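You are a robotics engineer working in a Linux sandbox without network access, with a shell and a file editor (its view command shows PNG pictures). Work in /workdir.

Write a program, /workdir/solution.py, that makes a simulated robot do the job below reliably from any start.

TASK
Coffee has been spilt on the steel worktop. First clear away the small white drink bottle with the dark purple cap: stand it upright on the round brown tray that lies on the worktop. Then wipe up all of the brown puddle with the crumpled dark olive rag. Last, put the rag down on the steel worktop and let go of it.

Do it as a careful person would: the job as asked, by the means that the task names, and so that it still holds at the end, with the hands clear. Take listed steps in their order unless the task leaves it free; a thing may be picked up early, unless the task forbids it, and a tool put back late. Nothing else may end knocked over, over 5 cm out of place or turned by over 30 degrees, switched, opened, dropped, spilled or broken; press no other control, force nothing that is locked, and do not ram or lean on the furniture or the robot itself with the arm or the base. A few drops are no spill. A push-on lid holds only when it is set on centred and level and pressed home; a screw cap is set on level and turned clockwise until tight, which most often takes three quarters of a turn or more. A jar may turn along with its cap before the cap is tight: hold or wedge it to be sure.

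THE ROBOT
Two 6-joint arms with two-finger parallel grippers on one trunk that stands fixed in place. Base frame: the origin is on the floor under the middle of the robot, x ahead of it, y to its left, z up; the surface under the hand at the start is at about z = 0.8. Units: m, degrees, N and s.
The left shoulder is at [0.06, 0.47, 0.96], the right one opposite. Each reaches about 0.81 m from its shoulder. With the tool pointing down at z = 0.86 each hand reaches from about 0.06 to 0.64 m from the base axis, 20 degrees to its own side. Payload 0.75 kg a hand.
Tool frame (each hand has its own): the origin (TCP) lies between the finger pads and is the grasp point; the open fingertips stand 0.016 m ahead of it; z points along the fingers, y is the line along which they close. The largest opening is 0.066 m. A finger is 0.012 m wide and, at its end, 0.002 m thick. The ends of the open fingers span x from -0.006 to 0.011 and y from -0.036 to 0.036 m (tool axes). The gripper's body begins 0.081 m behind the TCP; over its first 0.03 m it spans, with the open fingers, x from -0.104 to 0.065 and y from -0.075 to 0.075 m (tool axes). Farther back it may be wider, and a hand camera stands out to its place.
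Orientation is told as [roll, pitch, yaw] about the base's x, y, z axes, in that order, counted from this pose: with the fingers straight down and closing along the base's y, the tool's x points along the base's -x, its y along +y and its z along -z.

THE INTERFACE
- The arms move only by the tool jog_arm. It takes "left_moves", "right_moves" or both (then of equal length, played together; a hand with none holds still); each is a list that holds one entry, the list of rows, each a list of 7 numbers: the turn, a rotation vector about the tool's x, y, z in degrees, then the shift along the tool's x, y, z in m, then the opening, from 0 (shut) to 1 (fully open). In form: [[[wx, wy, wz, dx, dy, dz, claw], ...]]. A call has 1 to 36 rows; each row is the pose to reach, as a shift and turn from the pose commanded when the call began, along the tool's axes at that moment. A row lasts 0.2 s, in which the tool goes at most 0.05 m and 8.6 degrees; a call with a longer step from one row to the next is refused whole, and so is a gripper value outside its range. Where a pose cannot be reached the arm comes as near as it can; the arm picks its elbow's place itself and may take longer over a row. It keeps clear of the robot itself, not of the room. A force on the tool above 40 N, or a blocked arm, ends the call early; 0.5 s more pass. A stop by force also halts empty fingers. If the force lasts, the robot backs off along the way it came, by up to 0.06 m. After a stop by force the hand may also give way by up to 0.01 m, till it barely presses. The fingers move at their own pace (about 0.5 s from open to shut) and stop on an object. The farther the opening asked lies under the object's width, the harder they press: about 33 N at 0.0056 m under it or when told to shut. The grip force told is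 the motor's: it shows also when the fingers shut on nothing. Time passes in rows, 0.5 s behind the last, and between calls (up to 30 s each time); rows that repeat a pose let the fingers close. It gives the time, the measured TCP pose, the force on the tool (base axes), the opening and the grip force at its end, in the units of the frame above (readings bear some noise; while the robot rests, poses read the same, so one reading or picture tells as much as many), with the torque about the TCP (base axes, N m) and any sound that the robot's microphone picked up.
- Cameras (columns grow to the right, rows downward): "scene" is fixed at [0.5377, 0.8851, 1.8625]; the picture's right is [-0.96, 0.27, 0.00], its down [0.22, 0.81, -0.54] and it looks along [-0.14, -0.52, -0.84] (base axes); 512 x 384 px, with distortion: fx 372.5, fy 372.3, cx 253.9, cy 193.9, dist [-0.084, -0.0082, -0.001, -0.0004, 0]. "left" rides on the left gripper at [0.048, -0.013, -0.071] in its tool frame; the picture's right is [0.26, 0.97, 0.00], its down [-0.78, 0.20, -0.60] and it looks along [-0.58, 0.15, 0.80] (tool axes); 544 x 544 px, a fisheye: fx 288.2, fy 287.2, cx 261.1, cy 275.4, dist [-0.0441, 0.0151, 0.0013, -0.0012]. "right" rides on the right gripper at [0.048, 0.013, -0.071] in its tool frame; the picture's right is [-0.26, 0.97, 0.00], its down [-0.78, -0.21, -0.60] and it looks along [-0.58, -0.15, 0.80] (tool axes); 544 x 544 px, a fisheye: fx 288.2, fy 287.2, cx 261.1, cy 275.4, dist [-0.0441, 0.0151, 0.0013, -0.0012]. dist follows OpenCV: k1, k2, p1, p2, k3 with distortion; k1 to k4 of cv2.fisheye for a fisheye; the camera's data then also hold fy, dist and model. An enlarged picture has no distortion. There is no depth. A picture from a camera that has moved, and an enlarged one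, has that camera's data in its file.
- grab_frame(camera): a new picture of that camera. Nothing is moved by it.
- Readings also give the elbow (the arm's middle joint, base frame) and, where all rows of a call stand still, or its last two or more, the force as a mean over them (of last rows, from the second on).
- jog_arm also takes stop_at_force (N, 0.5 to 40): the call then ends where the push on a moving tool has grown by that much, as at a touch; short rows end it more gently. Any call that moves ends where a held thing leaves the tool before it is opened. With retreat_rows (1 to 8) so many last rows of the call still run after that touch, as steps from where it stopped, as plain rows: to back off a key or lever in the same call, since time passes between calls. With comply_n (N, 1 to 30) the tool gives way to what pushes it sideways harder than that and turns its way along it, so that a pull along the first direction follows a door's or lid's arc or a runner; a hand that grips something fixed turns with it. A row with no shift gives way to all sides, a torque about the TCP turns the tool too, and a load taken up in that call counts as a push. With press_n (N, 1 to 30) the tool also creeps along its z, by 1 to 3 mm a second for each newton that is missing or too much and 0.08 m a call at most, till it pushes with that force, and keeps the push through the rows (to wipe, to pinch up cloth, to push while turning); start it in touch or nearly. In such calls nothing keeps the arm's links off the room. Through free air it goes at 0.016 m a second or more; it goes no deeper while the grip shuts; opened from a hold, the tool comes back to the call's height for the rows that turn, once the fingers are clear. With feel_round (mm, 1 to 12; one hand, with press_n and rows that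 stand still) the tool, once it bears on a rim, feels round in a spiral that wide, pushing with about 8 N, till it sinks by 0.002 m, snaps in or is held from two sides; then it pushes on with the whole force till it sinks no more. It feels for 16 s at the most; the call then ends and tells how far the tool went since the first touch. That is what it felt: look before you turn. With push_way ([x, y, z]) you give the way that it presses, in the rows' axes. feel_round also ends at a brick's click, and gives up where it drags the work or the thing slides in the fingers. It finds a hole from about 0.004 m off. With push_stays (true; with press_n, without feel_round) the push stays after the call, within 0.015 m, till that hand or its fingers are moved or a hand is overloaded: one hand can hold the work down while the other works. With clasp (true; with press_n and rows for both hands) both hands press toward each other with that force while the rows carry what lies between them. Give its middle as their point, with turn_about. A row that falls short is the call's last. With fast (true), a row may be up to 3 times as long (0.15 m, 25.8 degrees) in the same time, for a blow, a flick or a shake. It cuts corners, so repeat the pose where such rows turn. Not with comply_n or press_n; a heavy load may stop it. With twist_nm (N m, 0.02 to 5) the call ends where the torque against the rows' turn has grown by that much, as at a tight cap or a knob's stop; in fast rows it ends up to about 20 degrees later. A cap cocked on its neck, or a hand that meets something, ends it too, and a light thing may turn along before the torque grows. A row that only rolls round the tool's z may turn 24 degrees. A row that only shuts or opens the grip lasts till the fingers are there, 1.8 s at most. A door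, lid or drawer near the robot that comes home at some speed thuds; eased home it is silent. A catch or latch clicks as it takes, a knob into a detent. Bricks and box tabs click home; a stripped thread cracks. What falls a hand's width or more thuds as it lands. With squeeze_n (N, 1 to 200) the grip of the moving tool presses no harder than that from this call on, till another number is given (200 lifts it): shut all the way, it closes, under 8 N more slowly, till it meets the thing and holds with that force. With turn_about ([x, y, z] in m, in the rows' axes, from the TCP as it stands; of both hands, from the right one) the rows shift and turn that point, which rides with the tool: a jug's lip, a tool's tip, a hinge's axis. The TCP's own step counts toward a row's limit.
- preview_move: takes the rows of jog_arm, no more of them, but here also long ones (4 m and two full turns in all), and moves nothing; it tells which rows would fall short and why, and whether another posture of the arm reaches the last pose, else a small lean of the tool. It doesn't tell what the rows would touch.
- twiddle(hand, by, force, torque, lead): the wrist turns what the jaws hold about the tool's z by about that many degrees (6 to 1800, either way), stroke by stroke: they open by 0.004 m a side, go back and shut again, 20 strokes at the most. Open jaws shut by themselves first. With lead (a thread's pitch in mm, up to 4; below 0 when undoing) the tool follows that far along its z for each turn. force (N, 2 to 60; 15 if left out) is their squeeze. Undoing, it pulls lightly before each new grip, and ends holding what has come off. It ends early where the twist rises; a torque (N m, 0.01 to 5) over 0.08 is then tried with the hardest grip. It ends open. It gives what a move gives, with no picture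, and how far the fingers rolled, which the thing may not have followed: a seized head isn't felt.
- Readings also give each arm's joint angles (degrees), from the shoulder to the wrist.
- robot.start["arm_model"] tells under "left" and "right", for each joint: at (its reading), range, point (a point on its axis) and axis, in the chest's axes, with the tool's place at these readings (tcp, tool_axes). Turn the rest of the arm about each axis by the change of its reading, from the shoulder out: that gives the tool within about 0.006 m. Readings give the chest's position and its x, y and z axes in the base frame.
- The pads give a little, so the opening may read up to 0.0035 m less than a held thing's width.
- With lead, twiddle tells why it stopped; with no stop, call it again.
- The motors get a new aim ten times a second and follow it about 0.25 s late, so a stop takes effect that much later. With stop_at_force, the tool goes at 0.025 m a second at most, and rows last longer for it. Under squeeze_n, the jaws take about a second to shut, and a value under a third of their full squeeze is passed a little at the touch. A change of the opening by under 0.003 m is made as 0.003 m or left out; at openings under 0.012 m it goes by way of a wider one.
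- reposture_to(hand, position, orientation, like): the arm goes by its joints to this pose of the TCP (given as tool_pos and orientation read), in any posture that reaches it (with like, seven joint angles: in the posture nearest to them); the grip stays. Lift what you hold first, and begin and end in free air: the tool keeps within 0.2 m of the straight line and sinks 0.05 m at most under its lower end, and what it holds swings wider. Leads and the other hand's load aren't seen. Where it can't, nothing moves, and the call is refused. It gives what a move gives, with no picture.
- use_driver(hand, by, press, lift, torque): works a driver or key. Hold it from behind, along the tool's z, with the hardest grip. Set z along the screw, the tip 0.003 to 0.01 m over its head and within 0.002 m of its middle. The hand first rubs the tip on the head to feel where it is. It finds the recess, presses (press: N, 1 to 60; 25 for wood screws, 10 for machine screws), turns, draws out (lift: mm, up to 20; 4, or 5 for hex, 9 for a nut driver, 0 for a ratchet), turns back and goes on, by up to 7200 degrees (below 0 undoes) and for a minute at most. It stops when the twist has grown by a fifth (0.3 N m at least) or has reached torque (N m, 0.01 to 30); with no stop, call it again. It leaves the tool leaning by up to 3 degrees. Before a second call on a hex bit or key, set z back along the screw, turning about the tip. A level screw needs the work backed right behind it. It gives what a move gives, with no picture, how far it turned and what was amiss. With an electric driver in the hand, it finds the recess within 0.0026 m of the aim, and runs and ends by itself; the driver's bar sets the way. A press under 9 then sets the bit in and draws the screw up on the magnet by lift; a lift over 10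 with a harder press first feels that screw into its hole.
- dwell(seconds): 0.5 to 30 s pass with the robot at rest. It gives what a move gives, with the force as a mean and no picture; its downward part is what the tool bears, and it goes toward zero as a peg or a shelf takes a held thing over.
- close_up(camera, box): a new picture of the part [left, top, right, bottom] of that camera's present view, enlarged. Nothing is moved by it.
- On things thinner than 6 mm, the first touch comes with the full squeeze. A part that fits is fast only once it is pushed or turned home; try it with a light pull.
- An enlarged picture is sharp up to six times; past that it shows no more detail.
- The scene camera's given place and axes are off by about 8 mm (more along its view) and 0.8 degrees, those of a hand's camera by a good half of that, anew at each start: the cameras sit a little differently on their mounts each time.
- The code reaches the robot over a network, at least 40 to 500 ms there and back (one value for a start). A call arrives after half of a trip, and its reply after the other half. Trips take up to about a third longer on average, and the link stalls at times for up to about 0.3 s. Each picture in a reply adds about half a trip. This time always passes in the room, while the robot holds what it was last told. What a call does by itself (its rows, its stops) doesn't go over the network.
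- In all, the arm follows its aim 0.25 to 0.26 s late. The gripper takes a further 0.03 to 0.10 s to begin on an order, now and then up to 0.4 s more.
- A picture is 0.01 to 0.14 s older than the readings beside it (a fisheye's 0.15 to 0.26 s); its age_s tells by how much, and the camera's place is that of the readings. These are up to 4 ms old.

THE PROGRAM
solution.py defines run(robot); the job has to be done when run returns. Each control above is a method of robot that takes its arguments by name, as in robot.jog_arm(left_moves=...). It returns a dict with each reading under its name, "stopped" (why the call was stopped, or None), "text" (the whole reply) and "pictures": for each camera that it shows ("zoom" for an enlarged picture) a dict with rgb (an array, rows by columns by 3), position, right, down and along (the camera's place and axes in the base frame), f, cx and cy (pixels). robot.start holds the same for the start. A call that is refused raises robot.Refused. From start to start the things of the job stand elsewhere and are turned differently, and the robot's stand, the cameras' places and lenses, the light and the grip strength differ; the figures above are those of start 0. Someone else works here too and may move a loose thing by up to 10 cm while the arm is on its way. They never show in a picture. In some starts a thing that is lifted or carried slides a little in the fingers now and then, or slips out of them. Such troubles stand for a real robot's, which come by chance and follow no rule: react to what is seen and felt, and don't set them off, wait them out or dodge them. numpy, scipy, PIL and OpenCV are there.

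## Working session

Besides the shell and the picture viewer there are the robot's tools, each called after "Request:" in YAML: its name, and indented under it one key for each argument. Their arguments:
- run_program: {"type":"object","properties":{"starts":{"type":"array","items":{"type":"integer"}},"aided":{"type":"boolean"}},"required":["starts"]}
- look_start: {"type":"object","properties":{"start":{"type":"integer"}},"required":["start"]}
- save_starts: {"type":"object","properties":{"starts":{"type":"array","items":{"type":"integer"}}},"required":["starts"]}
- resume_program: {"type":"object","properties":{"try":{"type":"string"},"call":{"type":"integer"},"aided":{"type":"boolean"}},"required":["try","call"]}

Start 0 reads:
time_s: 0.0
left_tool_pos: [0.3348, 0.1167, 1.0231]
left_orientation: [0.6, 0.4, 0.0]
left_force: [-0.1, 0.6, 0.0]
left_ft_torque: [-0.08, -0.03, 0.01]
left_opening: 0.066
left_gripper_force: 0.1
left_joint angles: [52.1, 18.2, 0.0, 72.6, 0.0, 90.1, 52.1]
left_elbow: [0.152, 0.3512, 1.2261]
right_tool_pos: [0.2625, -0.1239, 1.0817]
right_orientation: [-0.5, 0.3, 0.0]
right_force: [-0.3, 0.5, 0.3]
right_ft_torque: [0.02, -0.02, 0.01]
right_opening: 0.066
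right_gripper_force: 0.0
right_joint angles: [59.7, 8.9, 0.0, 74.6, 0.0, 97.2, 59.6]
right_elbow: [0.1129, -0.3791, 1.2469]
chest position: [-0.0001, -0.0, 0.96]
chest axes: [[1.0, -0.0002, 0.0], [0.0002, 1.0, 0.0], [0.0, 0.0, 1.0]]
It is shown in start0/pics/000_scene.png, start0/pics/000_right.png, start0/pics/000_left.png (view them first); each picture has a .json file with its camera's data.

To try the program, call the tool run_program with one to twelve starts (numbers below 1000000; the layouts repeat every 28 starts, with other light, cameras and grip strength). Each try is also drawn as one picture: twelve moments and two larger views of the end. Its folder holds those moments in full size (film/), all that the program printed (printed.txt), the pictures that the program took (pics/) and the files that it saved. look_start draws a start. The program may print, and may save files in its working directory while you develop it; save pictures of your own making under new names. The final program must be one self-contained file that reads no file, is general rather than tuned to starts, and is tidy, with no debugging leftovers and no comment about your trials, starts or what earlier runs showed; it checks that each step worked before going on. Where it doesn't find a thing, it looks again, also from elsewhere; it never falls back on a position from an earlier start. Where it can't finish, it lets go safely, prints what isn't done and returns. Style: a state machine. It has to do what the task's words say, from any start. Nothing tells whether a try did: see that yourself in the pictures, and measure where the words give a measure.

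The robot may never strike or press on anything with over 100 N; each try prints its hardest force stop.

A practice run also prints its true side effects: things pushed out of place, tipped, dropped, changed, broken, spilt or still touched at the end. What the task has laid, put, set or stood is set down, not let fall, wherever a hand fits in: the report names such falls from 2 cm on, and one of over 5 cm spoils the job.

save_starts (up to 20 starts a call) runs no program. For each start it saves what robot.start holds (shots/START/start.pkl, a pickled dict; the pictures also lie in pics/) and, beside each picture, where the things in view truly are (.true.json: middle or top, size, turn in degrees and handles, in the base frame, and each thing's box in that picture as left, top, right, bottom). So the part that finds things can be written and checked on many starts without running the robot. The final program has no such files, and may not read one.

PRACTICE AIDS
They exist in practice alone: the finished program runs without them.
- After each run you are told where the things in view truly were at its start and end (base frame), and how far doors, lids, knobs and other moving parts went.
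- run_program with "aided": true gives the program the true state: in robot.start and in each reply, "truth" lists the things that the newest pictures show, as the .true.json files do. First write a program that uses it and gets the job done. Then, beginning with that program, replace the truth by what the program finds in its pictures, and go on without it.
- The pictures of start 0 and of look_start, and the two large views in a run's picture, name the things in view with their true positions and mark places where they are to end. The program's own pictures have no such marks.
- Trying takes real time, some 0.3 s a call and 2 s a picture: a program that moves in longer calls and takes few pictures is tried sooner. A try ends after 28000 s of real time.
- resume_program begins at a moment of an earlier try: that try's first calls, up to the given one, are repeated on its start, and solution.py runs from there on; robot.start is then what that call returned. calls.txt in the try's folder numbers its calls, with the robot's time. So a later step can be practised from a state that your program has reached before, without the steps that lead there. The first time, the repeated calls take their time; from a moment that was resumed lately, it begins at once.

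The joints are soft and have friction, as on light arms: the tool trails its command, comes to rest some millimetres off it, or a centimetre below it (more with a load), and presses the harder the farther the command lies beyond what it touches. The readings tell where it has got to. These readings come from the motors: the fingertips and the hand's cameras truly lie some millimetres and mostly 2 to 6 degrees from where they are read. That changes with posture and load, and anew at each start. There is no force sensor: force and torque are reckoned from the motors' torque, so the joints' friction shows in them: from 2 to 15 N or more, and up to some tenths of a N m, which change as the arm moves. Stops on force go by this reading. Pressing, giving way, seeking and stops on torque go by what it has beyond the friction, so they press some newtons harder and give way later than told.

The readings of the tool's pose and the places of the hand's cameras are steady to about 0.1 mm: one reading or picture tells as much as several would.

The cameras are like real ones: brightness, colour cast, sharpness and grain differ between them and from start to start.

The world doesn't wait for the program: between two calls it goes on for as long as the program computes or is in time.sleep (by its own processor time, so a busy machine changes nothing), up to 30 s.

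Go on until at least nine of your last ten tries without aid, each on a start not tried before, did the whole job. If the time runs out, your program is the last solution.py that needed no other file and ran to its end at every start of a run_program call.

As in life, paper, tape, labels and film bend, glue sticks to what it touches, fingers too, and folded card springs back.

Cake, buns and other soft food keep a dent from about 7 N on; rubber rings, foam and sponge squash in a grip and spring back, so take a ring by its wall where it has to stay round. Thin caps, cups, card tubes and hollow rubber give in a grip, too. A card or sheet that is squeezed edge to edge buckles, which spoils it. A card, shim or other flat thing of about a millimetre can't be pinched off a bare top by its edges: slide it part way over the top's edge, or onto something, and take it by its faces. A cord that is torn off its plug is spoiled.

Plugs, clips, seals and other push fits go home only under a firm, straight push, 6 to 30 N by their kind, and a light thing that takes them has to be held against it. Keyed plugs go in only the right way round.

```bash
cd /workdir; ls -laR . | head -60; cat start0/pics/*.json; nproc; python3 -c "import cv2, numpy, scipy; print(cv2.__version__, numpy.__version__, scipy.__version__)"
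```

```text
.:
total 16
drwxr-xr-x  4 agent agent 4096 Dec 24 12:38 .
drwxr-xr-x 22 root  root  4096 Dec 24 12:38 ..
drwxr-xr-x  2 agent agent 4096 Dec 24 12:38 pics
drwxr-xr-x  3 agent agent 4096 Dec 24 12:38 start0

./pics:
total 8
drwxr-xr-x 2 agent agent 4096 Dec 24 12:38 .
drwxr-xr-x 4 agent agent 4096 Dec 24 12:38 ..

./start0:
total 12
drwxr-xr-x 3 agent agent 4096 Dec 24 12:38 .
drwxr-xr-x 4 agent agent 4096 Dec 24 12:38 ..
drwxr-xr-x 2 agent agent 4096 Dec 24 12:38 pics

./start0/pics:
total 1036
drwxr-xr-x 2 agent agent   4096 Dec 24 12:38 .
drwxr-xr-x 3 agent agent   4096 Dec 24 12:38 ..
-rw-r--r-- 1 agent agent    269 Jan  1  1970 000_left.json
-rw-r--r-- 1 agent agent 375511 Jan  1  1970 000_left.png
-rw-r--r-- 1 agent agent    275 Jan  1  1970 000_right.json
-rw-r--r-- 1 agent agent 357886 Jan  1  1970 000_right.png
-rw-r--r-- 1 agent agent    277 Jan  1  1970 000_scene.json
-rw-r--r-- 1 agent agent 299654 Jan  1  1970 000_scene.png
{"position": [0.287, 0.1031, 1.0934], "right": [-0.2546, 0.967, 0.012], "down": [0.78, 0.198, 0.5936], "along": [0.5717, 0.1604, -0.8047], "f": 288.2, "cx": 261.1, "cy": 275.4, "fy": 287.2, "dist": [-0.0441, 0.0151, 0.0013, -0.0012], "model": "fisheye", "age_s": 0.232}{"position": [0.2143, -0.1118, 1.1531], "right": [0.2565, 0.9665, -0.0106], "down": [0.7784, -0.2, 0.5951], "along": [0.5729, -0.1609, -0.8036], "f": 288.2, "cx": 261.1, "cy": 275.4, "fy": 287.2, "dist": [-0.0441, 0.0151, 0.0013, -0.0012], "model": "fisheye", "age_s": 0.176}{"position": [0.5377, 0.8851, 1.8625], "right": [-0.9639, 0.2662, 0.0], "down": [0.2238, 0.8105, -0.5413], "along": [-0.1441, -0.5218, -0.8408], "f": 372.5, "cx": 253.9, "cy": 193.9, "fy": 372.3, "dist": [-0.084, -0.0082, -0.001, -0.0004, 0], "model": "radial", "age_s": 0.032}2
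4.12.0 2.3.5 1.16.1
```

View /workdir/start0/pics/000_scene.png

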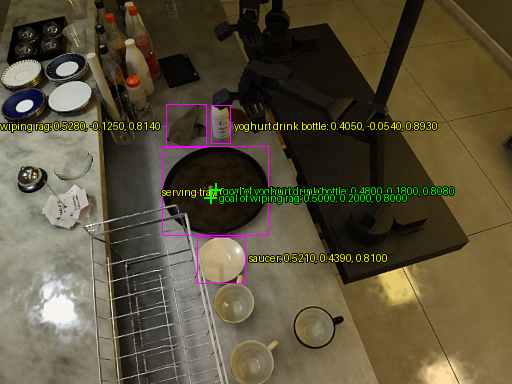

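View /workdir/start0/pics/000_right.png

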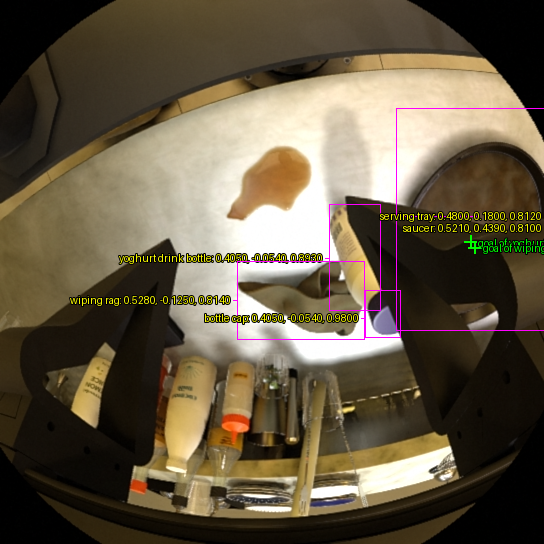

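View /workdir/start0/pics/000_left.png

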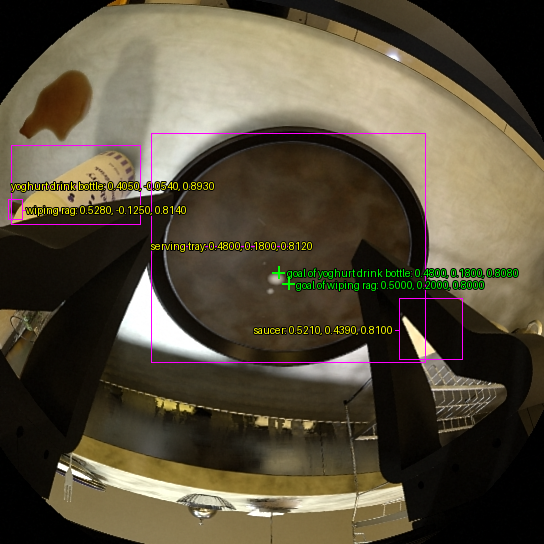

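Request:
save_starts:
  starts: [0,1,2,3,4,5,6,7,8,9,10,11,12,13,14,15,16,17,18,19]

```text
shots/0: start.pkl, pics/000_scene.true.json, pics/000_right.true.json, pics/000_left.true.json
shots/1: start.pkl, pics/000_scene.true.json, pics/000_right.true.json, pics/000_left.true.json
shots/2: start.pkl, pics/000_scene.true.json, pics/000_right.true.json, pics/000_left.true.json
shots/3: start.pkl, pics/000_scene.true.json, pics/000_right.true.json, pics/000_left.true.json
shots/4: start.pkl, pics/000_scene.true.json, pics/000_right.true.json, pics/000_left.true.json
shots/5: start.pkl, pics/000_scene.true.json, pics/000_right.true.json, pics/000_left.true.json
shots/6: start.pkl, pics/000_scene.true.json, pics/000_right.true.json, pics/000_left.true.json
shots/7: start.pkl, pics/000_scene.true.json, pics/000_right.true.json, pics/000_left.true.json
shots/8: start.pkl, pics/000_scene.true.json, pics/000_right.true.json, pics/000_left.true.json
shots/9: start.pkl, pics/000_scene.true.json, pics/000_right.true.json, pics/000_left.true.json
shots/10: start.pkl, pics/000_scene.true.json, pics/000_right.true.json, pics/000_left.true.json
shots/11: start.pkl, pics/000_scene.true.json, pics/000_right.true.json, pics/000_left.true.json
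shots/12: start.pkl, pics/000_scene.true.json, pics/000_right.true.json, pics/000_left.true.json
shots/13: start.pkl, pics/000_scene.true.json, pics/000_right.true.json, pics/000_left.true.json
shots/14: start.pkl, pics/000_scene.true.json, pics/000_right.true.json, pics/000_left.true.json
shots/15: start.pkl, pics/000_scene.true.json, pics/000_right.true.json, pics/000_left.true.json
shots/16: start.pkl, pics/000_scene.true.json, pics/000_right.true.json, pics/000_left.true.json
shots/17: start.pkl, pics/000_scene.true.json, pics/000_right.true.json, pics/000_left.true.json
shots/18: start.pkl, pics/000_scene.true.json, pics/000_right.true.json, pics/000_left.true.json
shots/19: start.pkl, pics/000_scene.true.json, pics/000_right.true.json, pics/000_left.true.json
```

```bash
cd /workdir; ls -R shots | head -40; cat shots/0/pics/*.true.json
```

```text
shots:
0
1
10
11
12
13
14
15
16
17
18
19
2
3
4
5
6
7
8
9

shots/0:
pics
start.pkl

shots/0/pics:
000_left.json
000_left.png
000_left.true.json
000_right.json
000_right.png
000_right.true.json
000_scene.json
000_scene.png
000_scene.true.json

shots/1:
pics
start.pkl
{"time_s": 0.0, "things": [{"name": "yoghurt drink bottle", "centre": [0.405, -0.054, 0.893], "size": [0.063, 0.062, 0.187], "yaw": -156.0, "tilt": 0, "foot_top_z": [0.8, 0.987], "box": [11, 145, 140, 224]}, {"name": "serving tray", "centre": [0.48, 0.18, 0.812], "size": [0.357, 0.357, 0.024], "yaw": -90.0, "tilt": 0, "foot_top_z": [0.8, 0.824], "box": [151, 133, 425, 362]}, {"name": "wiping rag", "centre": [0.528, -0.125, 0.814], "corners": [[0.611, -0.096, 0.813], [0.533, -0.036, 0.804], [0.457, -0.101, 0.81], [0.459, -0.235, 0.811]], "top_z": 0.843, "own_corners": [[0.463, -0.073, 0.802], [0.552, -0.043, 0.802], [0.533, -0.036, 0.804], [0.459, -0.235, 0.811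]], "lies_open": 0.31, "box": [8, 199, 22, 219]}, {"name": "steel worktop", "top": [0.5, 0.2, 0.8], "size": [1.1, 0.56], "yaw": -90.0}, {"name": "bottle cap", "centre": [0.405, -0.054, 0.98], "size": [0.04, 0.039, 0.021], "yaw": -156.0, "tilt": 0, "foot_top_z": [0.969, 0.99]}, {"name": "saucer", "centre": [0.521, 0.439, 0.81], "size": [0.148, 0.148, 0.02], "yaw": -90.0, "tilt": 0, "foot_top_z": [0.8, 0.82], "box": [399, 298, 462, 359]}]}{"time_s": 0.0, "things": [{"name": "yoghurt drink bottle", "centre": [0.405, -0.054, 0.893], "size": [0.063, 0.062, 0.187], "yaw": -156.0, "tilt": 0, "foot_top_z": [0.8, 0.987], "box": [329, 204, 380, 310]}, {"name": "serving tray", "centre": [0.48, 0.18, 0.812], "size": [0.357, 0.357, 0.024], "yaw": -90.0, "tilt": 0, "foot_top_z": [0.8, 0.824], "box": [396, 108, 556, 330]}, {"name": "wiping rag", "centre": [0.528, -0.125, 0.814], "corners": [[0.611, -0.096, 0.813], [0.533, -0.036, 0.804], [0.457, -0.101, 0.81], [0.459, -0.235, 0.811]], "top_z": 0.843, "own_corners": [[0.463, -0.073, 0.802], [0.552, -0.043, 0.802], [0.533, -0.036, 0.804], [0.459, -0.235, 0.811]], "lies_open": 0.31, "box": [237, 261, 364, 339]}, {"name": "steel worktop", "top": [0.5, 0.2, 0.8], "size": [1.1, 0.56], "yaw": -90.0}, {"name": "bottle cap", "centre": [0.405, -0.054, 0.98], "size": [0.04, 0.039, 0.021], "yaw": -156.0, "tilt": 0, "foot_top_z": [0.969, 0.99], "box": [365, 290, 400, 337]}, {"name": "saucer", "centre": [0.521, 0.439, 0.81], "size": [0.148, 0.148, 0.02], "yaw": -90.0, "tilt": 0, "foot_top_z": [0.8, 0.82], "box": [556, 207, 576, 244]}]}{"time_s": 0.0, "things": [{"name": "yoghurt drink bottle", "centre": [0.405, -0.054, 0.893], "size": [0.063, 0.062, 0.187], "yaw": -156.0, "tilt": 0, "foot_top_z": [0.8, 0.987], "box": [211, 105, 230, 143]}, {"name":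 "serving tray", "centre": [0.48, 0.18, 0.812], "size": [0.357, 0.357, 0.024], "yaw": -90.0, "tilt": 0, "foot_top_z": [0.8, 0.824], "box": [162, 146, 268, 235]}, {"name": "wiping rag", "centre": [0.528, -0.125, 0.814], "corners": [[0.611, -0.096, 0.813], [0.533, -0.036, 0.804], [0.457, -0.101, 0.81], [0.459, -0.235, 0.811]], "top_z": 0.843, "own_corners": [[0.463, -0.073, 0.802], [0.552, -0.043, 0.802], [0.533, -0.036, 0.804], [0.459, -0.235, 0.811]], "lies_open": 0.31, "box": [166, 104, 206, 147]}, {"name": "steel worktop", "top": [0.5, 0.2, 0.8], "size": [1.1, 0.56], "yaw": -90.0}, {"name": "bottle cap", "centre": [0.405, -0.054, 0.98], "size": [0.04, 0.039, 0.021], "yaw": -156.0, "tilt": 0, "foot_top_z": [0.969, 0.99]}, {"name": "saucer", "centre": [0.521, 0.439, 0.81], "size": [0.148, 0.148, 0.02], "yaw": -90.0, "tilt": 0, "foot_top_z": [0.8, 0.82], "box": [197, 237, 245, 283]}]}
```

Request:
save_starts:
  starts: [20,21,22,23,24,25,26,27,28,29,30,31,32,33,34,35,36,37,38,39]

```text
shots/20: start.pkl, pics/000_scene.true.json, pics/000_right.true.json, pics/000_left.true.json
shots/21: start.pkl, pics/000_scene.true.json, pics/000_right.true.json, pics/000_left.true.json
shots/22: start.pkl, pics/000_scene.true.json, pics/000_right.true.json, pics/000_left.true.json
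shots/23: start.pkl, pics/000_scene.true.json, pics/000_right.true.json, pics/000_left.true.json
shots/24: start.pkl, pics/000_scene.true.json, pics/000_right.true.json, pics/000_left.true.json
shots/25: start.pkl, pics/000_scene.true.json, pics/000_right.true.json, pics/000_left.true.json
shots/26: start.pkl, pics/000_scene.true.json, pics/000_right.true.json, pics/000_left.true.json
shots/27: start.pkl, pics/000_scene.true.json, pics/000_right.true.json, pics/000_left.true.json
shots/28: start.pkl, pics/000_scene.true.json, pics/000_right.true.json, pics/000_left.true.json
shots/29: start.pkl, pics/000_scene.true.json, pics/000_right.true.json, pics/000_left.true.json
shots/30: start.pkl, pics/000_scene.true.json, pics/000_right.true.json, pics/000_left.true.json
shots/31: start.pkl, pics/000_scene.true.json, pics/000_right.true.json, pics/000_left.true.json
shots/32: start.pkl, pics/000_scene.true.json, pics/000_right.true.json, pics/000_left.true.json
shots/33: start.pkl, pics/000_scene.true.json, pics/000_right.true.json, pics/000_left.true.json
shots/34: start.pkl, pics/000_scene.true.json, pics/000_right.true.json, pics/000_left.true.json
shots/35: start.pkl, pics/000_scene.true.json, pics/000_right.true.json, pics/000_left.true.json
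shots/36: start.pkl, pics/000_scene.true.json, pics/000_right.true.json, pics/000_left.true.json
shots/37: start.pkl, pics/000_scene.true.json, pics/000_right.true.json, pics/000_left.true.json
shots/38: start.pkl, pics/000_scene.true.json, pics/000_right.true.json, pics/000_left.true.json
shots/39: start.pkl, pics/000_scene.true.json, pics/000_right.true.json, pics/000_left.true.json
```

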